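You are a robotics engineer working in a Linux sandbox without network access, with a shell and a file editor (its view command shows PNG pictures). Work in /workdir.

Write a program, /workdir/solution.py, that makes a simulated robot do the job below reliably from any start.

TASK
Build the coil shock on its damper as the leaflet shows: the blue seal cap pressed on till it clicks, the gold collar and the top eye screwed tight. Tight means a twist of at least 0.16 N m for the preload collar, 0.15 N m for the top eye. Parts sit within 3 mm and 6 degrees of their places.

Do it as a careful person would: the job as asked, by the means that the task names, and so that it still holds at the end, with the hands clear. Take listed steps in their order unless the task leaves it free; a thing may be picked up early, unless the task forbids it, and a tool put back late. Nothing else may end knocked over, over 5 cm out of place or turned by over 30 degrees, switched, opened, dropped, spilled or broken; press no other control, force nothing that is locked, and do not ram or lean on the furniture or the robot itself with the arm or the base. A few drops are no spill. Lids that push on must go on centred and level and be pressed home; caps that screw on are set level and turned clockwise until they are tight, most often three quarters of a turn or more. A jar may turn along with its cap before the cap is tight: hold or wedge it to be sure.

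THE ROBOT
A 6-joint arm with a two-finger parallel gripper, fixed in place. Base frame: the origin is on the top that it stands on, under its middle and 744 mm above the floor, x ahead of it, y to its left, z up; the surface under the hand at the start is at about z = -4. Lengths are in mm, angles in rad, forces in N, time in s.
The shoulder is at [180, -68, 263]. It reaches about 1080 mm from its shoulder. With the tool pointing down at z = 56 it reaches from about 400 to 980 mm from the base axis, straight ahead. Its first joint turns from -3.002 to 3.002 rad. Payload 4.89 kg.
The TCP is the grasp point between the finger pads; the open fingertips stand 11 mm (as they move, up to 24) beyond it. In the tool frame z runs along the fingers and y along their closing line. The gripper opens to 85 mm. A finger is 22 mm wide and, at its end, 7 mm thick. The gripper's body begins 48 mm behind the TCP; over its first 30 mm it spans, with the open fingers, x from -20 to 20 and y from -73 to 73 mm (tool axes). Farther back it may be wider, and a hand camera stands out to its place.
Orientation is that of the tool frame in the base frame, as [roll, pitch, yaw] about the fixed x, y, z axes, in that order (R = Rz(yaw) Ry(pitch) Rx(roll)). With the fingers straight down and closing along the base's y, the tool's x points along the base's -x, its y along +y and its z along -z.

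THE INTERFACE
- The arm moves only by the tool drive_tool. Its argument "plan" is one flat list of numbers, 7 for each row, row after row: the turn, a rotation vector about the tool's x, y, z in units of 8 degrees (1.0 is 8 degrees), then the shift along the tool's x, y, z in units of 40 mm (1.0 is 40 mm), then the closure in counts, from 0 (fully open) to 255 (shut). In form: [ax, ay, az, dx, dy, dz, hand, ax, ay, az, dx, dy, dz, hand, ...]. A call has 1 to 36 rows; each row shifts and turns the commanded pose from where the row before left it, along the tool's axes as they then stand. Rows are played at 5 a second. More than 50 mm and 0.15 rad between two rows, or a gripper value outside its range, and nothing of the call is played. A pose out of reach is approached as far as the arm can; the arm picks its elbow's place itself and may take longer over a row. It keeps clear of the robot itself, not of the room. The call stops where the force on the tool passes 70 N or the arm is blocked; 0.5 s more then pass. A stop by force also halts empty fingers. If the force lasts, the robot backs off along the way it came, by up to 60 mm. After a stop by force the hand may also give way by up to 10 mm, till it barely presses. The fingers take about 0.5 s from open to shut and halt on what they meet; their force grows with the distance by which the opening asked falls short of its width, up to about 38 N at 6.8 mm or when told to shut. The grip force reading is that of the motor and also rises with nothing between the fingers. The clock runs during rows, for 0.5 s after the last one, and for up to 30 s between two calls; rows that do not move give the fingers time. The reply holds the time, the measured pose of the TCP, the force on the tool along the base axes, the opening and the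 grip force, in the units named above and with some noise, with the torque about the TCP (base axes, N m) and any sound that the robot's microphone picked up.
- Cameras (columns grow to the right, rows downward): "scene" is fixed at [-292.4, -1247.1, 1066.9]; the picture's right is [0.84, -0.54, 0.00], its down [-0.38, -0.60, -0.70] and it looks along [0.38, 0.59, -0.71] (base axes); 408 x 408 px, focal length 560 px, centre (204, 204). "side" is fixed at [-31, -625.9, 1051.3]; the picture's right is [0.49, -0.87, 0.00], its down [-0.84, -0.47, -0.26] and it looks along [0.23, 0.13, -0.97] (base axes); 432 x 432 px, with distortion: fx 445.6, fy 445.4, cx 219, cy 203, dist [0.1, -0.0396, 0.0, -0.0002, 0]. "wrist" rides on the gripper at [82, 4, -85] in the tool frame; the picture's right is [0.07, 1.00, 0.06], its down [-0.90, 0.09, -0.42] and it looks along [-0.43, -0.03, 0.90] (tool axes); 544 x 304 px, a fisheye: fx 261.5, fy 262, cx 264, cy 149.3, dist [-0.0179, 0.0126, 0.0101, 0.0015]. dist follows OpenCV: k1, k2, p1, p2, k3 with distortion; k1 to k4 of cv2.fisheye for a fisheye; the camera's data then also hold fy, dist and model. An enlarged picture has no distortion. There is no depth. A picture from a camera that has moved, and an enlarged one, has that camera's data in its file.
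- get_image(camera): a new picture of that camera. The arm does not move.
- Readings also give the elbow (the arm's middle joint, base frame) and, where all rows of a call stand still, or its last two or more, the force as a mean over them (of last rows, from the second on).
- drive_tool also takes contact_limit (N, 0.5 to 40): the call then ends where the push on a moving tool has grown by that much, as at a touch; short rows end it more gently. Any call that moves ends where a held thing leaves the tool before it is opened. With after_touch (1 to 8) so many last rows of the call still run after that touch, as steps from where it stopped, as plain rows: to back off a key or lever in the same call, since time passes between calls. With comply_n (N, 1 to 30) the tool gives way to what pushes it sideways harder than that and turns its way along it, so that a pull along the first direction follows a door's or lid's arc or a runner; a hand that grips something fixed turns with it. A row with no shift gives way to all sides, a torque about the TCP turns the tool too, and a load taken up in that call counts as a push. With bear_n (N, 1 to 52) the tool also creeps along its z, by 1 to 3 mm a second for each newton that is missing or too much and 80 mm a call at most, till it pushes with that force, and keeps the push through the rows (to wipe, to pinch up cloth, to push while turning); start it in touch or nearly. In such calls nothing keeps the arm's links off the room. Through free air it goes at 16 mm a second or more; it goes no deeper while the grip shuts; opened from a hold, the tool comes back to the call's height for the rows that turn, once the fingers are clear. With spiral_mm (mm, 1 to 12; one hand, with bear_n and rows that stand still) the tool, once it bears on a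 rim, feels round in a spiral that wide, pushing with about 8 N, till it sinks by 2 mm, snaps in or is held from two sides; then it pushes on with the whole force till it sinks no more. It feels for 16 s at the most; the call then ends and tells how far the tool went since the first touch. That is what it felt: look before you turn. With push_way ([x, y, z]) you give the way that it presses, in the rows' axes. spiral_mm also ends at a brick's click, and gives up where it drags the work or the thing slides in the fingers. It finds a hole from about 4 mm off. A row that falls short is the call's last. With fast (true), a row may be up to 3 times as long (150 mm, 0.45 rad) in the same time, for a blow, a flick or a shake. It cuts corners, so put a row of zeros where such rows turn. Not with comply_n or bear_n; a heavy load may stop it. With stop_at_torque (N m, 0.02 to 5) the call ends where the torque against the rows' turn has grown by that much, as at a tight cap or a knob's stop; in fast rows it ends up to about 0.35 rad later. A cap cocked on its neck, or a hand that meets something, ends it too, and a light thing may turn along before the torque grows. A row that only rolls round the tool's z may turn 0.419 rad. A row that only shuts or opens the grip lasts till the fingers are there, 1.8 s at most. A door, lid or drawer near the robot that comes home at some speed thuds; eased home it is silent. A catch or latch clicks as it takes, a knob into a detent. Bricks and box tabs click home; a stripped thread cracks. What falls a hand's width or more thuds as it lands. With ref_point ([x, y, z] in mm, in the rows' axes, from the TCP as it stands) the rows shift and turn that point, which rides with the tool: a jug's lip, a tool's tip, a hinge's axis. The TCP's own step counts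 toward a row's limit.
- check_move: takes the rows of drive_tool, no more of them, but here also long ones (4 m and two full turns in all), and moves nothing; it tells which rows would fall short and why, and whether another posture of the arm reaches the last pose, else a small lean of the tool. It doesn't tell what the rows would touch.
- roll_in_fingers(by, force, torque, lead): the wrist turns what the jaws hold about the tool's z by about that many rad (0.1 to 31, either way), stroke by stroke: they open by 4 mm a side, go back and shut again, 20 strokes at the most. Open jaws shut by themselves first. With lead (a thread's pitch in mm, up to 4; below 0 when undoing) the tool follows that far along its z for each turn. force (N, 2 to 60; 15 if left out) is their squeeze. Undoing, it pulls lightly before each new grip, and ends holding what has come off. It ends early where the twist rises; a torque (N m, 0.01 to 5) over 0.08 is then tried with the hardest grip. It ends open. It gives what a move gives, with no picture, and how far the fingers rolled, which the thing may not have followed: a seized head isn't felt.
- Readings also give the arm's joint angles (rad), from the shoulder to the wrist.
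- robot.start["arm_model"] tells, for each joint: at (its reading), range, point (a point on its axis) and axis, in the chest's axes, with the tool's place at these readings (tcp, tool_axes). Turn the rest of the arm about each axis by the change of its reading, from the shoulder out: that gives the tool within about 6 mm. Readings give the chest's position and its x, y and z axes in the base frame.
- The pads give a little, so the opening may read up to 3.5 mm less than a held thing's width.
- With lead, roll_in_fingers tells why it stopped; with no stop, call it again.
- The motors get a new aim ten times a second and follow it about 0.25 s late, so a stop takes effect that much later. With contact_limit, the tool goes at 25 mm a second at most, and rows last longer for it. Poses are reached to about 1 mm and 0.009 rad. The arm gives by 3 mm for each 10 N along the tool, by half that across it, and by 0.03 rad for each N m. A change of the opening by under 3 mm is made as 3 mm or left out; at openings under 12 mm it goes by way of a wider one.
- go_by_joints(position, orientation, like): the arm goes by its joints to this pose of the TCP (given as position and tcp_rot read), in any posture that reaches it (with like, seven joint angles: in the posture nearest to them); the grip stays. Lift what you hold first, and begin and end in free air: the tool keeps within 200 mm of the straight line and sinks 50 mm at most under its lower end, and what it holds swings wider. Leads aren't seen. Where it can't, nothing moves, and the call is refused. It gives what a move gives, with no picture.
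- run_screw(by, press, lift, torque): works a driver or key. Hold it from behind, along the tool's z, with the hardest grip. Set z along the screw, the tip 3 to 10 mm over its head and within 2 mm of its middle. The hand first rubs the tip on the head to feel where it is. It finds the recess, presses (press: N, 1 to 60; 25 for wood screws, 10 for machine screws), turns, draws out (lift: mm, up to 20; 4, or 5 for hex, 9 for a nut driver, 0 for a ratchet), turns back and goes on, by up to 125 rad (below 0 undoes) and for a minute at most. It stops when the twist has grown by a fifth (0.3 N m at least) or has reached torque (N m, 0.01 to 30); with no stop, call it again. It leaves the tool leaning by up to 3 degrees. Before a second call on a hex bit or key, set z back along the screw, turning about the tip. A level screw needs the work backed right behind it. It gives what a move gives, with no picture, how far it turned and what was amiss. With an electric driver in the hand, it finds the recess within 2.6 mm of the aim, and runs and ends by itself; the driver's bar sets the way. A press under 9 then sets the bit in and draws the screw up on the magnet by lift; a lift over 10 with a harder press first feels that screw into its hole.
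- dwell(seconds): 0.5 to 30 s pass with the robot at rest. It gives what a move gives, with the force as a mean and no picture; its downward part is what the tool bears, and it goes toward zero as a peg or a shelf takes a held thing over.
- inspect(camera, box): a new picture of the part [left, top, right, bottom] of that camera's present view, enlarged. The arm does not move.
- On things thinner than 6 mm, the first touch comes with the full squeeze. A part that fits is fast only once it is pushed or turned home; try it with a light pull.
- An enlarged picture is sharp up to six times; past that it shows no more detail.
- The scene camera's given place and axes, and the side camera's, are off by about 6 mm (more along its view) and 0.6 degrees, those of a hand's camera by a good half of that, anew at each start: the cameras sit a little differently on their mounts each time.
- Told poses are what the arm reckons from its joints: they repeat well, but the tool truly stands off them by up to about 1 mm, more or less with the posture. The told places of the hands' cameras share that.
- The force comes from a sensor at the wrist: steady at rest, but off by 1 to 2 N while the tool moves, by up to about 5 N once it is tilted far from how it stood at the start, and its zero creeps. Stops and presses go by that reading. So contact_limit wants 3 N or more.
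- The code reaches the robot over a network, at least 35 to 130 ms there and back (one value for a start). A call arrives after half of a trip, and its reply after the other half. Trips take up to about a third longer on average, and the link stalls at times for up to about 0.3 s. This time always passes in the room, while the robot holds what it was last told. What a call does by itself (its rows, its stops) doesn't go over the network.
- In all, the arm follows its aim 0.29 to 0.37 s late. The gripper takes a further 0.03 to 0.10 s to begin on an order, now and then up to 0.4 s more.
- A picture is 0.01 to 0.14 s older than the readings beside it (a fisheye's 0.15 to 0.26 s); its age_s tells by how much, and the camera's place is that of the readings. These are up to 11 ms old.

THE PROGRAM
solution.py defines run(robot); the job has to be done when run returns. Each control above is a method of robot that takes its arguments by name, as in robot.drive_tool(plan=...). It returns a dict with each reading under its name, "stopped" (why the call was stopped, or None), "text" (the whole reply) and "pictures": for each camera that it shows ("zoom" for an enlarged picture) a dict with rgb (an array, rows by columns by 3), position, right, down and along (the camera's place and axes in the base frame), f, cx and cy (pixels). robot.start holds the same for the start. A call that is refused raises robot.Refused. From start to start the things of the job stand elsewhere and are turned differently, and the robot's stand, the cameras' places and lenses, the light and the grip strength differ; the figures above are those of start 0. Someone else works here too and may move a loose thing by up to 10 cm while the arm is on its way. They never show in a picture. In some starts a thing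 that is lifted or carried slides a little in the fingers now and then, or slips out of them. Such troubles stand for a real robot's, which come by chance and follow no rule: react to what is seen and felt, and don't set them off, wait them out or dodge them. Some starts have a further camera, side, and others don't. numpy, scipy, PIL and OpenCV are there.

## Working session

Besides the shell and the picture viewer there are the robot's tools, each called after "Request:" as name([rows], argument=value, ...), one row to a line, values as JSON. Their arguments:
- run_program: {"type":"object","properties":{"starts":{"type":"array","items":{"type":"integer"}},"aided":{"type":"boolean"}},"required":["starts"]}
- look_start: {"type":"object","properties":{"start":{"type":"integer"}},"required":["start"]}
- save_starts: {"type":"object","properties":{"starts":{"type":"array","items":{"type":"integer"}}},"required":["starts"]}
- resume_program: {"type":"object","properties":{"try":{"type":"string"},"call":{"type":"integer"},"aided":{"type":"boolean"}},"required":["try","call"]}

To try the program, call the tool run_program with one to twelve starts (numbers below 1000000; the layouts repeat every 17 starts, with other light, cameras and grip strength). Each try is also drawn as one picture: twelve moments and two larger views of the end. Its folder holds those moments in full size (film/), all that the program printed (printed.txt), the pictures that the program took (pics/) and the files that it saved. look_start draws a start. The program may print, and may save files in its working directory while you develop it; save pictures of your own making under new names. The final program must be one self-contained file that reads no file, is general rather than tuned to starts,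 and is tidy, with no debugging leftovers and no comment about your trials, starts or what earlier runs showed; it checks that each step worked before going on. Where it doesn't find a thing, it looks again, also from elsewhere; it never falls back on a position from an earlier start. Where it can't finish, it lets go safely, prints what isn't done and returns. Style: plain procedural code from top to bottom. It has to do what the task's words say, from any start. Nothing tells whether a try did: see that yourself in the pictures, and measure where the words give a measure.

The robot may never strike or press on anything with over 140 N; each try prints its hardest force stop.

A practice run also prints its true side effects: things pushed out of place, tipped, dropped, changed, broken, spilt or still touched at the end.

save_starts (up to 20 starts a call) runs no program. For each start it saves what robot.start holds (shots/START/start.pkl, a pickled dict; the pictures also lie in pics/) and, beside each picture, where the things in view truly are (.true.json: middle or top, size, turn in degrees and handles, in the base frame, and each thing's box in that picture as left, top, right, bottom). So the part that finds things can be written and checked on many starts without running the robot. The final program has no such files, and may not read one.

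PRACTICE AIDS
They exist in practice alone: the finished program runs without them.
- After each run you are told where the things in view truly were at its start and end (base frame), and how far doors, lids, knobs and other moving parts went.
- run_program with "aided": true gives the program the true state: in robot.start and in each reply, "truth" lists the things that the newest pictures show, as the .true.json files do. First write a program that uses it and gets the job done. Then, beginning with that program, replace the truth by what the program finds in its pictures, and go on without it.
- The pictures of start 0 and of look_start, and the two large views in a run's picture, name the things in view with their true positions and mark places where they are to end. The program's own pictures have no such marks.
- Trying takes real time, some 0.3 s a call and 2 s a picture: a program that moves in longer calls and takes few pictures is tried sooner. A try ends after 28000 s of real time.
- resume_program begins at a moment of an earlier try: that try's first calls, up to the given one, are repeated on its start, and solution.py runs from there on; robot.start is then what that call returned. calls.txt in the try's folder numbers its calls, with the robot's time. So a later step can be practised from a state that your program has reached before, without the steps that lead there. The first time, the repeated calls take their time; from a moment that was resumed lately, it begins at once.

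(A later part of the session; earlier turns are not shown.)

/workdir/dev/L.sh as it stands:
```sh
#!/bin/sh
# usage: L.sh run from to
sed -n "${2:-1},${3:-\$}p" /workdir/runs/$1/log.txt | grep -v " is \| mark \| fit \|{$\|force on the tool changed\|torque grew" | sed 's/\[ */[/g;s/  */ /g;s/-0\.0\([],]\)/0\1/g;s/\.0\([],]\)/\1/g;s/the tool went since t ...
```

Request:
run_program(starts=[34,37,38,39,40,42,43,44,45,47,49,50], aided=true)

```text
start 34: the program ran to its end; ended at 1432 s after 976 calls; force stops 0; side effects: none; picture: runs/032_start34/film.png
truly, at the start (base frame, mm): shock damper middle [215.0, -451.0, 89.0], turned 175.0 degrees; thrust washer middle [354.0, -357.0, 17.0], turned -104.0 degrees; spring seat middle [311.0, -749.0, 17.0], turned -48.0 degrees; bump washer middle [145.0, -740.0, 17.0], turned 99.0 degrees; bump stop middle [396.0, -422.0, 9.0], turned 38.0 degrees; dust sleeve middle [303.0, -620.0, 36.0], turned 52.0 degrees; coil spring middle [292.0, -231.0, 45.0], turned -177.0 degrees; spring retainer middle [300.0, -347.0, 9.0], turned -177.0 degrees; rebound ring middle [219.0, -275.0, 9.0], turned -123.0 degrees; preload collar middle [248.0, -620.0, 10.0], turned 1.0 degrees; seal cap middle [109.0, -730.0, 10.0], turned -2.0 degrees; top eye middle [166.0, -622.0, 14.0], turned 29.0 degrees; shock leaflet middle [567.0, -488.0, 129.0], turned -102.0 degrees; spring board middle [281.0, -298.0, 8.0], turned -98.0 degrees; collar board middle [233.0, -697.0, 8.0], turned -93.0 degrees
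truly, at the end (base frame, mm): shock damper middle [222.0, -448.0, 89.0], turned 165.0 degrees; thrust washer middle [222.0, -447.0, 75.0], turned -113.0 degrees; spring seat middle [222.0, -448.0, 81.0], turned 33.0 degrees; bump washer middle [222.0, -448.0, 111.0], turned 48.0 degrees; bump stop middle [222.0, -448.0, 121.0], turned -125.0 degrees; dust sleeve middle [222.0, -447.0, 116.0], turned 51.0 degrees; coil spring middle [221.0, -448.0, 120.0], turned 154.0 degrees; spring retainer middle [222.0, -448.0, 160.0], turned 140.0 degrees; rebound ring middle [222.0, -448.0, 169.0], turned -165.0 degrees; preload collar middle [222.0, -448.0, 69.0], turned -73.0 degrees; seal cap middle [222.0, -448.0, 105.0], turned -56.0 degrees; top eye middle [222.0, -448.0, 191.0], turned 108.0 degrees; collar board middle [233.0, -696.0, 8.0], turned -93.0 degrees; shock leaflet middle [567.0, -488.0, 129.0], turned -102.0 degrees; spring board middle [280.0, -298.0, 8.0], turned -98.0 degrees
The coil shock is built.
t 1431.9 calls 976 real 2098 cpu 98

start 37: the program ran to its end; ended at 1433 s after 990 calls; force stops 0; side effects: none; picture: runs/032_start37/film.png
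truly, at the start (base frame, mm): shock damper middle [171.0, 501.0, 89.0], turned 13.0 degrees; thrust washer middle [89.0, 345.0, 17.0], turned 94.0 degrees; spring seat middle [2.0, 753.0, 17.0], turned -51.0 degrees; bump washer middle [169.0, 759.0, 17.0], turned -83.0 degrees; bump stop middle [147.0, 375.0, 13.0], turned -131.0 degrees; dust sleeve middle [59.0, 781.0, 35.0], turned 126.0 degrees; coil spring middle [267.0, 229.0, 45.0], turned 53.0 degrees; spring retainer middle [36.0, 343.0, 6.0], turned -41.0 degrees; rebound ring middle [190.0, 618.0, 9.0], turned 168.0 degrees; preload collar middle [183.0, 694.0, 10.0], turned 116.0 degrees; seal cap middle [283.0, 372.0, 9.0], turned 70.0 degrees; top eye middle [69.0, 674.0, 13.0], turned 160.0 degrees; shock leaflet middle [-159.0, 464.0, 128.0], turned 103.0 degrees; spring board middle [179.0, 308.0, 7.0], turned 101.0 degrees; collar board middle [84.0, 702.0, 7.0], turned 92.0 degrees
truly, at the end (base frame, mm): shock damper middle [172.0, 499.0, 89.0], turned 11.0 degrees; thrust washer middle [172.0, 500.0, 75.0], turned 136.0 degrees; spring seat middle [172.0, 499.0, 80.0], turned -124.0 degrees; bump washer middle [172.0, 499.0, 111.0], turned -20.0 degrees; bump stop middle [172.0, 499.0, 121.0], turned -65.0 degrees; dust sleeve middle [172.0, 498.0, 116.0], turned 116.0 degrees; coil spring middle [171.0, 498.0, 120.0], turned 89.0 degrees; spring retainer middle [172.0, 500.0, 166.0], turned 29.0 degrees; rebound ring middle [173.0, 499.0, 175.0], turned 143.0 degrees; preload collar middle [172.0, 499.0, 69.0], turned -125.0 degrees; seal cap middle [172.0, 499.0, 105.0], turned 81.0 degrees; top eye middle [70.0, 674.0, 13.0], turned 160.0 degrees; collar board middle [84.0, 702.0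, 7.0], turned 92.0 degrees; spring board middle [179.0, 308.0, 7.0], turned 101.0 degrees; shock leaflet middle [-160.0, 464.0, 128.0], turned 103.0 degrees
thrust washer: the part left the fingers
spring retainer: the part left the fingers
spring retainer: there is no room to take the spring retainer
spring retainer: the part left the fingers
rebound ring: the rebound ring does not go onto the damper
rebound ring: the rebound ring is not on its seat
rebound ring: the rebound ring is not on its seat
rebound ring: the rebound ring is not on its seat
rebound ring: the rebound ring is not on its seat
rebound ring: the rebound ring is not on its seat
rebound ring: the rebound ring is not on its seat
rebound ring: the rebound ring is not on its seat
rebound ring: the rebound ring is not on its seat
rebound ring: the rebound ring is not on its seat
Stopped: the rebound ring could not be fitted. Not done: rebound ring, top eye.
t 1432.6 calls 990 real 2051 cpu 99

start 38: the program ran to its end; ended at 1334 s after 865 calls; force stops 0; side effects: none; picture: runs/032_start38/film.png
truly, at the start (base frame, mm): shock damper middle [290.0, 554.0, 91.0], turned -151.0 degrees; thrust washer middle [159.0, 336.0, 13.0], turned 97.0 degrees; spring seat middle [119.0, 778.0, 14.0], turned -44.0 degrees; bump washer middle [263.0, 846.0, 14.0], turned -70.0 degrees; bump stop middle [220.0, 232.0, 11.0], turned -98.0 degrees; dust sleeve middle [108.0, 654.0, 25.0], turned 141.0 degrees; coil spring middle [306.0, 157.0, 36.0], turned 63.0 degrees; spring retainer middle [264.0, 361.0, 6.0], turned 120.0 degrees; rebound ring middle [209.0, 771.0, 6.0], turned 99.0 degrees; preload collar middle [212.0, 853.0, 7.0], turned 60.0 degrees; seal cap middle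 [359.0, 371.0, 3.0], turned 98.0 degrees; top eye middle [327.0, 752.0, 11.0], turned -96.0 degrees; spring board middle [233.0, 312.0, 5.0], turned 97.0 degrees
truly, at the end (base frame, mm): shock damper middle [289.0, 552.0, 91.0], turned -151.0 degrees; thrust washer middle [289.0, 552.0, 77.0], turned 36.0 degrees; spring seat middle [289.0, 552.0, 82.0], turned -25.0 degrees; bump washer middle [289.0, 553.0, 114.0], turned -178.0 degrees; bump stop middle [289.0, 552.0, 125.0], turned -83.0 degrees; dust sleeve middle [289.0, 553.0, 119.0], turned 118.0 degrees; coil spring middle [289.0, 553.0, 123.0], turned 95.0 degrees; spring retainer middle [289.0, 552.0, 166.0], turned 122.0 degrees; rebound ring middle [289.0, 553.0, 175.0], turned 83.0 degrees; preload collar middle [289.0, 552.0, 70.0], turned -8.0 degrees; seal cap middle [289.0, 552.0, 108.0], turned 133.0 degrees; top eye middle [289.0, 552.0, 199.0], turned 75.0 degrees; collar board middle [209.0, 769.0, 5.0], turned 116.0 degrees; shock leaflet middle [-49.0, 411.0, 126.0], turned 100.0 degrees; spring board middle [233.0, 312.0, 5.0], turned 97.0 degrees
The coil shock is built.
t 1334.2 calls 865 real 1908 cpu 84

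start 39: the program ran to its end; ended at 2370 s after 1615 calls; force stops 0; side effects: none; picture: runs/032_start39/film.png
truly, at the start (base frame, mm): shock damper middle [227.0, -552.0, 87.0], turned -124.0 degrees; thrust washer middle [344.0, -368.0, 17.0], turned 83.0 degrees; spring seat middle [92.0, -694.0, 8.0], turned 57.0 degrees; bump washer middle [82.0, -765.0, 17.0], turned 69.0 degrees; bump stop middle [198.0, -216.0, 12.0], turned 45.0 degrees; dust sleeve middle [279.0, -698.0, 34.0], turned -114.0 degrees; coil spring middle [208.0, -273.0, 44.0], turned 154.0 degrees; spring retainer middle [240.0, -822.0, 16.0], turned -26.0 degrees; rebound ring middle [84.0, -610.0, 3.0], turned -11.0 degrees; preload collar middle [361.0, -265.0, 9.0], turned 153.0 degrees; seal cap middle [385.0, -364.0, 8.0], turned -78.0 degrees; top eye middle [184.0, -835.0, 13.0], turned -150.0 degrees; shock leaflet middle [527.0, -515.0, 127.0], turned -106.0 degrees; spring board middle [269.0, -311.0, 6.0], turned -96.0 degrees; wiping cloth middle [314.0, -36.0, 14.0], its own corners [[349.0, -13.0, -5.0], [381.0, -93.0, -5.0], [234.0, -86.0, -5.0], [287.0, 91.0, -5.0]], 29% lying open
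truly, at the end (base frame, mm): shock damper middle [228.0, -549.0, 87.0], turned -126.0 degrees; thrust washer middle [228.0, -549.0, 74.0], turned -141.0 degrees; spring seat middle [228.0, -549.0, 79.0], turned 23.0 degrees; bump washer middle [228.0, -549.0, 110.0], turned 147.0 degrees; bump stop middle [228.0, -549.0, 120.0], turned -50.0 degrees; dust sleeve middle [228.0, -549.0, 115.0], turned -111.0 degrees; coil spring middle [228.0, -550.0, 118.0], turned 152.0 degrees; spring retainer middle [228.0, -549.0, 162.0], turned -109.0 degrees; rebound ring middle [84.0, -610.0, -2.0], turned -15.0 degrees; preload collar middle [228.0, -549.0, 67.0], turned 9.0 degrees; seal cap middle [228.0, -549.0, 104.0], turned 20.0 degrees; top eye middle [183.0, -828.0, 13.0], turned -154.0 degrees; teal club shirt middle [248.0, -1046.0, 29.0], its own corners (two of the hem, then the upper outer ends) [[312.0, -1032.0, -5.0], [254.0, -1070.0, -5.0], [146.0, -1017.0, -5.0], [231.0, -1003.0, -5.0]], the middle of its top edge [237.0, -1022.0, 71.0], 17% lying open; collar board middle [187.0, -744.0, 6.0], turned -114.0 degrees
thrust washer: the part left the fingers
spring retainer: the spring retainer sat fast on its peg
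spring retainer: the spring retainer sat fast on its peg
spring retainer: the part left the fingers
spring retainer: the spring retainer is not on the damper
spring retainer: the spring retainer was not found
spring retainer: the spring retainer was not found
spring retainer: the spring retainer was not found
spring retainer: the spring retainer was not found
spring retainer: the spring retainer was not found
spring retainer: the spring retainer was not found
Stopped: the spring retainer could not be fitted. Not done: spring retainer, rebound ring, top eye.
t 2370.3 calls 1615 real 2500 cpu 304

start 40: the program ran to its end; ended at 1852 s after 1185 calls; force stops 0; side effects: none; picture: runs/032_start40/film.png
truly, at the start (base frame, mm): shock damper middle [344.0, -452.0, 87.0], turned -114.0 degrees; thrust washer middle [402.0, -289.0, 15.0], turned 100.0 degrees; spring seat middle [463.0, -706.0, 14.0], turned -16.0 degrees; bump washer middle [305.0, -698.0, 15.0], turned 97.0 degrees; bump stop middle [257.0, -188.0, 11.0], turned 63.0 degrees; dust sleeve middle [401.0, -624.0, 33.0], turned -161.0 degrees; coil spring middle [365.0, -169.0, 43.0], turned -15.0 degrees; spring retainer middle [447.0, -311.0, 6.0], turned -171.0 degrees; rebound ring middle [338.0, -620.0, 6.0], turned -121.0 degrees; preload collar middle [300.0, -652.0, 7.0], turned -5.0 degrees; seal cap middle [326.0, -246.0, 7.0], turned -55.0 degrees; top eye middle [527.0, -637.0, 6.0], turned 100.0 degrees; shock leaflet middle [631.0, -331.0, 126.0], turned -75.0 degrees; spring board middle [317.0, -258.0, 5.0], turned -78.0 degrees
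truly, at the end (base frame, mm): shock damper middle [344.0, -450.0, 87.0], turned -117.0 degrees; thrust washer middle [344.0, -450.0, 73.0], turned 89.0 degrees; spring seat middle [344.0, -450.0, 79.0], turned -66.0 degrees; bump washer middle [344.0, -451.0, 110.0], turned 168.0 degrees; bump stop middle [344.0, -450.0, 120.0], turned 93.0 degrees; dust sleeve middle [344.0, -450.0, 114.0], turned -163.0 degrees; coil spring middle [344.0, -450.0, 118.0], turned -43.0 degrees; spring retainer middle [344.0, -450.0, 159.0], turned 169.0 degrees; rebound ring middle [344.0, -450.0, 168.0], turned -115.0 degrees; preload collar middle [344.0, -450.0, 67.0], turned -153.0 degrees; seal cap middle [344.0, -450.0, 104.0], turned -69.0 degrees; top eye middle [344.0, -450.0, 191.0], turned -4.0 degrees; collar board middle [389.0, -654.0, 5.0], turned -93.0 degrees; spring board middle [318.0, -258.0, 5.0], turned -78.0 degrees
preload collar: the hand was stopped while lining up
spring seat: the part left the fingers
rebound ring: the part left the fingers
top eye: the arm was stopped on its way
top eye: the arm was stopped on its way
top eye: the arm was stopped on its way
top eye: the arm was stopped on its way
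The coil shock is built.
t 1852.2 calls 1185 real 2417 cpu 107

start 42: the program ran to its end; ended at 1543 s after 1031 calls; force stops 0; side effects: none; picture: runs/032_start42/film.png
truly, at the start (base frame, mm): shock damper middle [253.0, -465.0, 92.0], turned 122.0 degrees; thrust washer middle [363.0, -325.0, 21.0], turned 69.0 degrees; spring seat middle [393.0, -740.0, 20.0], turned 124.0 degrees; bump washer middle [241.0, -723.0, 21.0], turned 107.0 degrees; bump stop middle [346.0, -237.0, 17.0], turned -72.0 degrees; dust sleeve middle [336.0, -786.0, 39.0], turned 14.0 degrees; coil spring middle [486.0, -165.0, 22.0], turned 100.0 degrees; spring retainer middle [197.0, -246.0, 12.0], turned -156.0 degrees; rebound ring middle [369.0, -783.0, 12.0], turned -50.0 degrees; preload collar middle [255.0, -583.0, 13.0], turned -31.0 degrees; seal cap middle [368.0, -182.0, 13.0], turned -67.0 degrees; top eye middle [345.0, -600.0, 17.0], turned 53.0 degrees; collar board middle [326.0, -678.0, 11.0], turned -97.0 degrees
truly, at the end (base frame, mm): shock damper middle [257.0, -463.0, 92.0], turned 121.0 degrees; thrust washer middle [257.0, -463.0, 79.0], turned 54.0 degrees; spring seat middle [258.0, -463.0, 84.0], turned 1.0 degrees; bump washer middle [257.0, -463.0, 115.0], turned -178.0 degrees; bump stop middle [257.0, -463.0, 125.0], turned -88.0 degrees; dust sleeve middle [258.0, -463.0, 120.0], turned 66.0 degrees; coil spring middle [258.0, -462.0, 123.0], turned 35.0 degrees; spring retainer middle [257.0, -463.0, 164.0], turned 166.0 degrees; rebound ring middle [257.0, -463.0, 173.0], turned -164.0 degrees; preload collar middle [257.0, -463.0, 72.0], turned 138.0 degrees; seal cap middle [257.0, -463.0, 109.0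], turned -21.0 degrees; top eye middle [257.0, -463.0, 196.0], turned 52.0 degrees; collar board middle [326.0, -678.0, 11.0], turned -97.0 degrees; spring board middle [296.0, -264.0, 11.0], turned -96.0 degrees
thrust washer: the thrust washer sat fast on its peg
The coil shock is built.
t 1543.3 calls 1031 real 2389 cpu 107

start 43: the program ran to its end; ended at 1471 s after 907 calls; force stops 0; side effects: none; picture: runs/032_start43/film.png
truly, at the start (base frame, mm): shock damper middle [232.0, -490.0, 99.0], turned 62.0 degrees; thrust washer middle [317.0, -339.0, 19.0], turned -108.0 degrees; spring seat middle [286.0, -288.0, 12.0], turned -141.0 degrees; bump washer middle [190.0, -761.0, 19.0], turned -63.0 degrees; bump stop middle [309.0, -235.0, 16.0], turned 127.0 degrees; dust sleeve middle [144.0, -609.0, 40.0], turned 87.0 degrees; coil spring middle [265.0, -202.0, 51.0], turned 41.0 degrees; spring retainer middle [269.0, -712.0, 12.0], turned 85.0 degrees; rebound ring middle [359.0, -814.0, 3.0], turned 44.0 degrees; preload collar middle [343.0, -725.0, 20.0], turned -139.0 degrees; seal cap middle [196.0, -316.0, 12.0], turned 124.0 degrees; top eye middle [203.0, -789.0, 17.0], turned 154.0 degrees; shock leaflet middle [533.0, -430.0, 131.0], turned -85.0 degrees; spring board middle [240.0, -287.0, 10.0], turned -89.0 degrees
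truly, at the end (base frame, mm): shock damper middle [238.0, -491.0, 99.0], turned 61.0 degrees; thrust washer middle [238.0, -491.0, 84.0], turned -114.0 degrees; spring seat middle [237.0, -492.0, 90.0], turned -141.0 degrees; bump washer middle [237.0, -491.0, 123.0], turned 85.0 degrees; bump stop middle [237.0, -491.0, 134.0], turned 103.0 degrees; dust sleeve middle [238.0, -491.0, 128.0], turned 95.0 degrees; coil spring middle [237.0, -491.0, 132.0], turned 14.0 degrees; spring retainer middle [238.0, -492.0, 176.0], turned 71.0 degrees; rebound ring middle [238.0, -492.0, 186.0], turned -36.0 degrees; preload collar middle [238.0, -491.0, 77.0], turned 109.0 degrees; seal cap middle [238.0, -491.0, 117.0], turned 94.0 degrees; top eye middle [238.0, -491.0, 210.0], turned -48.0 degrees; collar board middle [258.0, -689.0, 10.0], turned -77.0 degrees; spring board middle [239.0, -287.0, 10.0], turned -89.0 degrees; shock leaflet middle [533.0, -430.0, 131.0], turned -85.0 degrees
The coil shock is built.
t 1471.2 calls 907 real 2011 cpu 103

start 44: the program ran to its end; ended at 2402 s after 1730 calls; force stops 1, the hardest at 87 N; side effects: none; picture: runs/032_start44/film.png
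truly, at the start (base frame, mm): shock damper middle [285.0, -289.0, 98.0], turned -63.0 degrees; thrust washer middle [424.0, -93.0, 21.0], turned 125.0 degrees; spring seat middle [234.0, -442.0, 13.0], turned 65.0 degrees; bump washer middle [221.0, -545.0, 21.0], turned -87.0 degrees; bump stop middle [233.0, -192.0, 17.0], turned 171.0 degrees; dust sleeve middle [322.0, -586.0, 41.0], turned 93.0 degrees; coil spring middle [423.0, -7.0, 51.0], turned 56.0 degrees; spring retainer middle [286.0, -20.0, 13.0], turned -149.0 degrees; rebound ring middle [191.0, -512.0, 13.0], turned 91.0 degrees; preload collar middle [396.0, -551.0, 22.0], turned 52.0 degrees; seal cap middle [367.0, 21.0, 13.0], turned 89.0 degrees; top eye middle [353.0, -431.0, 18.0], turned 91.0 degrees; collar board middle [313.0, -500.0, 11.0], turned -92.0 degrees; shock leaflet middle [618.0, -271.0, 131.0], turned -91.0 degrees
truly, at the end (base frame, mm): shock damper middle [290.0, -285.0, 98.0], turned -67.0 degrees; thrust washer middle [290.0, -284.0, 84.0], turned 131.0 degrees; spring seat middle [290.0, -284.0, 90.0], turned 97.0 degrees; bump washer middle [291.0, -285.0, 122.0], turned -42.0 degrees; bump stop middle [290.0, -285.0, 133.0], turned 102.0 degrees; dust sleeve middle [290.0, -284.0, 128.0], turned 111.0 degrees; coil spring middle [726.0, 91.0, 24.0], turned 2.0 degrees; spring retainer middle [287.0, -21.0, 13.0], turned -149.0 degrees; rebound ring middle [191.0, -512.0, 13.0], turned 91.0 degrees; preload collar middle [290.0, -285.0, 77.0], turned -167.0 degrees; seal cap middle [290.0, -285.0, 116.0], turned -71.0 degrees; top eye middle [353.0, -430.0, 18.0], turned 91.0 degrees; wiping cloth middle [288.0, 221.0, 19.0], its own corners [[317.0, 250.0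, 0.0], [365.0, 179.0, 0.0], [220.0, 156.0, 0.0], [236.0, 340.0, -1.0]], 29% lying open; spring board middle [329.0, -74.0, 11.0], turned -72.0 degrees; shock leaflet middle [618.0, -271.0, 131.0], turned -91.0 degrees
seal cap: the hand was stopped while lining up
coil spring: the coil spring was not found
coil spring: the coil spring was not found
coil spring: the coil spring was not found
coil spring: the coil spring was not found
coil spring: the coil spring was not found
coil spring: the coil spring was not found
coil spring: the coil spring was not found
coil spring: the coil spring was not found
coil spring: the coil spring was not found
coil spring: the coil spring was not found
Stopped: the coil spring could not be fitted. Not done: coil spring, spring retainer, rebound ring, top eye.
t 2401.8 calls 1730 real 2536 cpu 474

start 45: the program ran to its end; ended at 1234 s after 851 calls; force stops 0; side effects: none; picture: runs/032_start45/film.png
truly, at the start (base frame, mm): shock damper middle [395.0, -360.0, 93.0], turned 8.0 degrees; thrust washer middle [490.0, -164.0, 17.0], turned -96.0 degrees; spring seat middle [551.0, -595.0, 17.0], turned -145.0 degrees; bump washer middle [383.0, -634.0, 17.0], turned 122.0 degrees; bump stop middle [392.0, -139.0, 13.0], turned -17.0 degrees; dust sleeve middle [570.0, -507.0, 36.0], turned -122.0 degrees; coil spring middle [338.0, -196.0, 47.0], turned 28.0 degrees; spring retainer middle [398.0, -218.0, 9.0], turned -81.0 degrees; rebound ring middle [440.0, -594.0, 9.0], turned -148.0 degrees; preload collar middle [420.0, -540.0, 10.0], turned -27.0 degrees; seal cap middle [338.0, -81.0, 9.0], turned 21.0 degrees; top eye middle [495.0, -454.0, 9.0], turned 132.0 degrees; shock leaflet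 middle [701.0, -265.0, 127.0], turned -84.0 degrees; spring board middle [399.0, -133.0, 7.0], turned -80.0 degrees
truly, at the end (base frame, mm): shock damper middle [394.0, -360.0, 93.0], turned 6.0 degrees; thrust washer middle [394.0, -360.0, 79.0], turned -86.0 degrees; spring seat middle [395.0, -360.0, 84.0], turned -78.0 degrees; bump washer middle [394.0, -360.0, 117.0], turned -176.0 degrees; bump stop middle [394.0, -359.0, 127.0], turned -28.0 degrees; dust sleeve middle [394.0, -359.0, 122.0], turned -124.0 degrees; coil spring middle [394.0, -360.0, 126.0], turned 24.0 degrees; spring retainer middle [394.0, -360.0, 169.0], turned -97.0 degrees; rebound ring middle [394.0, -360.0, 178.0], turned -145.0 degrees; preload collar middle [394.0, -360.0, 72.0], turned 99.0 degrees; seal cap middle [394.0, -360.0, 110.0], turned -31.0 degrees; top eye middle [495.0, -454.0, 9.0], turned 132.0 degrees; collar board middle [459.0, -568.0, 7.0], turned -77.0 degrees; shock leaflet middle [701.0, -265.0, 127.0], turned -84.0 degrees; teal club shirt middle [637.0, -826.0, 29.0], its own corners (two of the hem, then the upper outer ends) [[691.0, -789.0, -4.0], [651.0, -846.0, -4.0], [531.0, -838.0, -4.0], [605.0, -793.0, -5.0]], the middle of its top edge [617.0, -808.0, 71.0], 17% lying open
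preload collar: the hand was stopped while lining up
preload collar: the hand was stopped while lining up
spring retainer: the part left the fingers
top eye: there is no room to take the top eye
top eye: there is no room to take the top eye
top eye: there is no room to take the top eye
top eye: there is no room to take the top eye
top eye: there is no room to take the top eye
top eye: there is no room to take the top eye
top eye: there is no room to take the top eye
top eye: there is no room to take the top eye
top eye: there is no room to take the top eye
top eye: there is no room to take the top eye
Stopped: the top eye could not be fitted. Not done: top eye.
t 1234.3 calls 851 real 1392 cpu 100

start 47: the program ran to its end; ended at 19 s after 18 calls; force stops 0; side effects: none; picture: runs/032_start47/film.png
truly, at the start (base frame, mm): shock damper middle [465.0, -312.0, 89.0], turned -63.0 degrees; thrust washer middle [449.0, -152.0, 19.0], turned 116.0 degrees; spring seat middle [540.0, -607.0, 19.0], turned -97.0 degrees; bump washer middle [388.0, -599.0, 19.0], turned 85.0 degrees; bump stop middle [351.0, -79.0, 15.0], turned -159.0 degrees; dust sleeve middle [375.0, -521.0, 36.0], turned -95.0 degrees; coil spring middle [300.0, -146.0, 46.0], turned -5.0 degrees; spring retainer middle [455.0, -567.0, 10.0], turned -119.0 degrees; rebound ring middle [421.0, -617.0, 10.0], turned -161.0 degrees; preload collar middle [371.0, -148.0, 11.0], turned -168.0 degrees; seal cap middle [505.0, -134.0, 1.0], turned -123.0 degrees; top eye middle [561.0, -541.0, 15.0], turned -82.0 degrees; collar board middle [468.0, -552.0, 9.0], turned -93.0 degrees
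truly, at the end (base frame, mm): shock damper middle [465.0, -312.0, 89.0], turned -63.0 degrees; thrust washer middle [449.0, -152.0, 19.0], turned 116.0 degrees; spring seat middle [540.0, -607.0, 19.0], turned -97.0 degrees; bump washer middle [388.0, -599.0, 19.0], turned 85.0 degrees; bump stop middle [351.0, -79.0, 15.0], turned -159.0 degrees; dust sleeve middle [375.0, -521.0, 36.0], turned -95.0 degrees; coil spring middle [300.0, -146.0, 46.0], turned -5.0 degrees; spring retainer middle [455.0, -567.0, 10.0], turned -119.0 degrees; rebound ring middle [421.0, -617.0, 10.0], turned -161.0 degrees; preload collar middle [371.0, -148.0, 11.0], turned -168.0 degrees; seal cap middle [505.0, -134.0, 1.0], turned -123.0 degrees; top eye middle [561.0, -541.0, 15.0], turned -82.0 degrees; shock leaflet middle [681.0, -141.0, 129.0], turned -78.0 degrees; spring board middle [365.0, -120.0, 9.0], turned -76.0 degrees; collar board middle [468.0, -552.0, 9.0], turned -93.0 degrees
Stopped: the arm was stopped on its way. Not done: preload collar, thrust washer, spring seat, seal cap, bump washer, bump stop, dust sleeve, coil spring, spring retainer, rebound ring, top eye.
t 18.8 calls 18 real 19 cpu 2

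start 49: the program ran to its end; ended at 1380 s after 918 calls; force stops 0; side effects: none; picture: runs/032_start49/film.png
truly, at the start (base frame, mm): shock damper middle [346.0, -319.0, 90.0], turned -73.0 degrees; thrust washer middle [413.0, -164.0, 14.0], turned 76.0 degrees; spring seat middle [449.0, -565.0, 14.0], turned 136.0 degrees; bump washer middle [287.0, -608.0, 14.0], turned -83.0 degrees; bump stop middle [348.0, -197.0, 11.0], turned 1.0 degrees; dust sleeve middle [249.0, -511.0, 34.0], turned 101.0 degrees; coil spring middle [448.0, -30.0, 44.0], turned 9.0 degrees; spring retainer middle [346.0, -76.0, 6.0], turned -44.0 degrees; rebound ring middle [462.0, -480.0, 6.0], turned -39.0 degrees; preload collar middle [350.0, -620.0, 7.0], turned -96.0 degrees; seal cap middle [394.0, -206.0, 7.0], turned -103.0 degrees; top eye middle [444.0, -647.0, 5.0], turned -134.0 degrees; collar board middle [357.0, -534.0, 5.0], turned -75.0 degrees
truly, at the end (base frame, mm): shock damper middle [347.0, -316.0, 90.0], turned -78.0 degrees; thrust washer middle [347.0, -317.0, 76.0], turned 113.0 degrees; spring seat middle [347.0, -316.0, 82.0], turned 119.0 degrees; bump washer middle [347.0, -316.0, 114.0], turned -67.0 degrees; bump stop middle [346.0, -317.0, 124.0], turned -69.0 degrees; dust sleeve middle [347.0, -316.0, 119.0], turned 129.0 degrees; coil spring middle [346.0, -316.0, 123.0], turned -34.0 degrees; spring retainer middle [346.0, -316.0, 165.0], turned -82.0 degrees; rebound ring middle [346.0, -316.0, 174.0], turned -42.0 degrees; preload collar middle [347.0, -316.0, 69.0], turned -31.0 degrees; seal cap middle [347.0, -316.0, 107.0], turned 169.0 degrees; top eye middle [347.0, -316.0, 198.0], turned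 36.0 degrees; collar board middle [357.0, -534.0, 5.0], turned -75.0 degrees; spring board middle [334.0, -106.0, 5.0], turned -93.0 degrees; shock leaflet middle [635.0, -259.0, 126.0], turned -90.0 degrees
The coil shock is built.
t 1379.9 calls 918 real 2067 cpu 91

start 50: the program ran to its end; ended at 1490 s after 1061 calls; force stops 0; side effects: none; picture: runs/032_start50/film.png
truly, at the start (base frame, mm): shock damper middle [193.0, -404.0, 95.0], turned -97.0 degrees; thrust washer middle [353.0, -266.0, 20.0], turned -107.0 degrees; spring seat middle [261.0, -694.0, 20.0], turned 33.0 degrees; bump washer middle [108.0, -676.0, 20.0], turned -107.0 degrees; bump stop middle [365.0, -120.0, 17.0], turned -164.0 degrees; dust sleeve middle [126.0, -566.0, 40.0], turned -24.0 degrees; coil spring middle [303.0, -168.0, 50.0], turned 172.0 degrees; spring retainer middle [358.0, -338.0, 5.0], turned 58.0 degrees; rebound ring middle [85.0, -491.0, 4.0], turned 89.0 degrees; preload collar middle [167.0, -724.0, 13.0], turned -158.0 degrees; seal cap middle [397.0, -130.0, 13.0], turned -12.0 degrees; top eye middle [276.0, -605.0, 17.0], turned 86.0 degrees; shock leaflet middle [522.0, -412.0, 132.0], turned -94.0 degrees; spring board middle [285.0, -205.0, 11.0], turned -99.0 degrees; collar board middle [193.0, -635.0, 11.0], turned -96.0 degrees
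truly, at the end (base frame, mm): shock damper middle [197.0, -404.0, 95.0], turned -98.0 degrees; thrust washer middle [197.0, -404.0, 81.0], turned -98.0 degrees; spring seat middle [197.0, -404.0, 87.0], turned -20.0 degrees; bump washer middle [197.0, -404.0, 118.0], turned -115.0 degrees; bump stop middle [197.0, -404.0, 129.0], turned 30.0 degrees; dust sleeve middle [198.0, -404.0, 123.0], turned -17.0 degrees; coil spring middle [197.0, -404.0, 127.0], turned 145.0 degrees; spring retainer middle [197.0, -404.0, 169.0], turned 115.0 degrees; rebound ring middle [197.0, -404.0, 178.0], turned 101.0 degrees; preload collar middle [197.0, -404.0, 75.0], turned 95.0 degrees; seal cap middle [197.0, -404.0, 112.0], turned -84.0 degrees; top eye middle [197.0, -404.0, 202.0], turned 121.0 degrees; collar board middle [193.0, -635.0, 11.0], turned -96.0 degrees; shock leaflet middle [522.0, -412.0, 132.0], turned -94.0 degrees; spring board middle [283.0, -205.0, 11.0], turned -99.0 degrees
preload collar: the part left the fingers
seal cap: there is no room to take the seal cap
spring retainer: the fingers missed the spring retainer
The coil shock is built.
t 1489.5 calls 1061 real 2134 cpu 107
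```

```bash
cd /workdir; grep -H " ! " runs/032_start*/log.txt | grep -v "changed by as much\|torque grew\|snap" | sed 's/runs.032_start//;s/.log.txt://;s/; the commanded.*e[a-z ]* \[/ [/;s/stopped in//;s/\[ */[/g;s/  */ /g' | cut -c1-170; dev/L.sh 032_start47 | cut -c1-150; grep -h -o '"name": "collar board"[^}]*"yaw": [-0-9.]*' -r shots/4 shots/21 --include=*.json | head -1
```

```text
34 1158 #793 ! row 2: it sank and bears again, or is held from two sides [223.1 -450.4 195. ] [-3.0, -0.7, -0.2] 25.7
37 479 #305 ! row 6: the held thing left the tool [97.2 348.4 90.6] [3.4, -1.5, -1.3] 37.5
37 1004 #685 ! thud row 17: the held thing left the tool [46.7 557.7 221.9] [0.7, -0.4, 0.0] 36.8
37 1083 #747 ! row 2: the held thing left the tool [175.2 505.9 190.1] [1.1, -0.6, -0.3] 38.0
37 1156 #802 ! row 2: it sank and bears again, or is held from two sides [172. 502.1 198.1] [1.6, -0.9, 0.5] 28.1
37 1161 #804 ! row 2: it sank and bears again, or is held from two sides [173.2 501.4 198. ] [-0.1, 1.3, -0.7] 28.1
37 1187 #821 ! row 2: it sank and bears again, or is held from two sides [170.1 501.8 197.9] [0.6, -0.8, 0.4] 28.1
37 1192 #823 ! row 2: it sank and bears again, or is held from two sides [171.1 501. 197.7] [-0.3, 0.4, 0.2] 28.1
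37 1227 #842 ! row 2: it sank and bears again, or is held from two sides [173.8 500.6 197.4] [2.0, -0.5, 0.0] 27.6
37 1233 #844 ! row 2: it sank and bears again, or is held from two sides [174.6 499.8 197.5] [0.1, 0.7, 0.0] 27.6
37 1262 #860 ! row 2: it sank and bears again, or is held from two sides [172.6 501.5 197.3] [0.6, -0.5, 0.2] 27.6
37 1269 #862 ! row 2: it sank and bears again, or is held from two sides [171.1 501.4 197.3] [1.8, -0.1, 0.5] 27.6
37 1382 #939 ! row 2: it sank and bears again, or is held from two sides [171.3 499.3 197.7] [1.5, -0.7, 0.3] 26.5
37 1388 #941 ! row 2: it sank and bears again, or is held from two sides [172.7 498.7 197.5] [-0.2, -0.4, -0.1] 26.0
38 563 #351 ! row 2: it sank and bears again, or is held from two sides [299.3 559.9 103.7] [-0.6, 2.8, -0.6] 35.6
38 620 #392 ! row 2: it sank and bears again, or is held from two sides [293.5 560.6 172.1] [-0.3, 1.7, 1.4] 28.4
39 506 #329 ! row 5: the held thing left the tool [335.9 -372.1 88.9] [0.6, -3.7, 0.6] 37.2
39 880 #581 ! row 2: it sank and bears again, or is held from two sides [231.7 -559.9 135.5] [1.2, -5.0, 0.9] 23.9
39 1009 #668 ! row 2: it sank and bears again, or is held from two sides [229.8 -555.8 156.2] [0.3, -2.0, 0.7] 46.8
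39 1132 #763 ! row 5: the held thing left the tool [238.3 -824. 93.7] [0.3, -2.1, -0.3] 37.7
40 341 #195 ! row 2: the arm was blocked (forearm on something outside) [346.4 -443.8 101.6] [-1.8, -3.2, -3.3] 62.8
40 672 #438 ! thud row 9: the held thing left the tool [403.9 -553.3 185.7] [-3.2, -0.1, -0.5] 23.2
40 812 #527 ! row 2: it sank and bears again, or is held from two sides [351.3 -462. 102.2] [-2.9, 1.2, 1.5] 33.6
40 1272 #831 ! row 2: it sank and bears again, or is held from two sides [346.1 -453.4 179.4] [-1.1, 1.1, 1.3] 48.0
40 1310 #862 ! row 5: the held thing left the tool [340.3 -622.3 81. ] [-0.9, 1.7, 0.0] 18.4
40 1397 #921 ! row 33: the arm was blocked [464.1 -434.8 205. ] [-5.2, -1.9, -1.9] 25.2
40 1454 #952 ! row 34: the arm was blocked (hand on something outside) [461.8 -431.3 234.9] [-5.6, -2.0, -2.1] 25.2
40 1505 #979 ! row 35: the arm was blocked (hand on something outside) [458.8 -426.2 237.8] [-5.4, -2.5, -3.0] 25.2
40 1553 #1003 ! row 35: the arm was blocked (hand on something outside) [460.1 -424.6 226. ] [-5.9, -2.8, -2.1] 25.2
42 1022 #685 ! row 2: it sank and bears again, or is held from two sides [258.7 -468.1 148.9] [-0.8, -0.6, 1.5] 33.4
42 1224 #829 ! row 2: it sank and bears again, or is held from two sides [258.2 -466.4 195.9] [-0.9, -1.0, 0.6] 28.1
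43 298 #162 ! row 2: the arm was blocked (forearm on something outside) [237.1 -482.2 99.4] [0.6, -1.6, 2.4] 52.1
43 451 #245 ! row 33: the arm was blocked (forearm on something outside) [244.1 -485.1 98.1] [-3.7, 2.1, -1.1] 66.8
44 612 #381 ! row 2: the force on the tool passed its limit at 87 N (the readings are from af [371.6 36.4 89.1] [-0.6, 3.5, 9.1] 41.8
45 389 #216 ! row 35: the arm was blocked (forearm on something outside) [394.1 -356.9 90.3] [-0.2, -0.1, 0.5] 65.1
45 392 #219 ! row 2: the arm was blocked (forearm on something outside) [396.7 -352.1 88.3] [-0.4, 0.6, -0.1] 65.1
45 428 #245 ! row 10: the arm was blocked (forearm on something outside) [392.9 -349. 101.9] [0.0, -0.3, -1.0] 65.1
45 435 #252 ! row 1: the arm was blocked (forearm on something outside) [396.4 -352.3 88. ] [2.8, -0.6, -2.6] 52.3
45 462 #266 ! row 2: the arm was blocked (forearm on something outside) [391.8 -352.3 103.8] [-0.6, 0.2, -0.7] 65.5
45 1060 #706 ! row 5: the held thing left the tool [402.9 -220.1 68.3] [-0.1, 2.0, 0.2] 40.6
47 17 #17 ! row 10: the arm was blocked [553.1 -282.9 186.1] [-2.2, -3.3, 0.6] 85.0
49 705 #427 ! row 2: it sank and bears again, or is held from two sides [354.1 -324.8 127.4] [0.9, -0.6, 1.3] 27.6
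50 195 #106 ! row 5: the held thing left the tool [157.8 -731. 79.2] [-0.2, -0.6, -2.3] 42.4
50 1063 #767 ! row 2: the held thing left the tool [361.5 -342.7 32.7] [1.2, -0.9, 3.2] 39.3
 10 #9 find_stand [467.9 -308. -4. ] -> [[463.9 -308. -4. ] [pic pic pic]] 
 10 #9 find_leaflet [pic pic pic] -> [[585.7 -159.4] [1. 0.2]] 
 14 #14 calibrate_camera -> True 
"name": "collar board", "centre": [210.0, 769.0, 5.0], "size": [189.0, 241.0, 23.0], "yaw": 116.0
```

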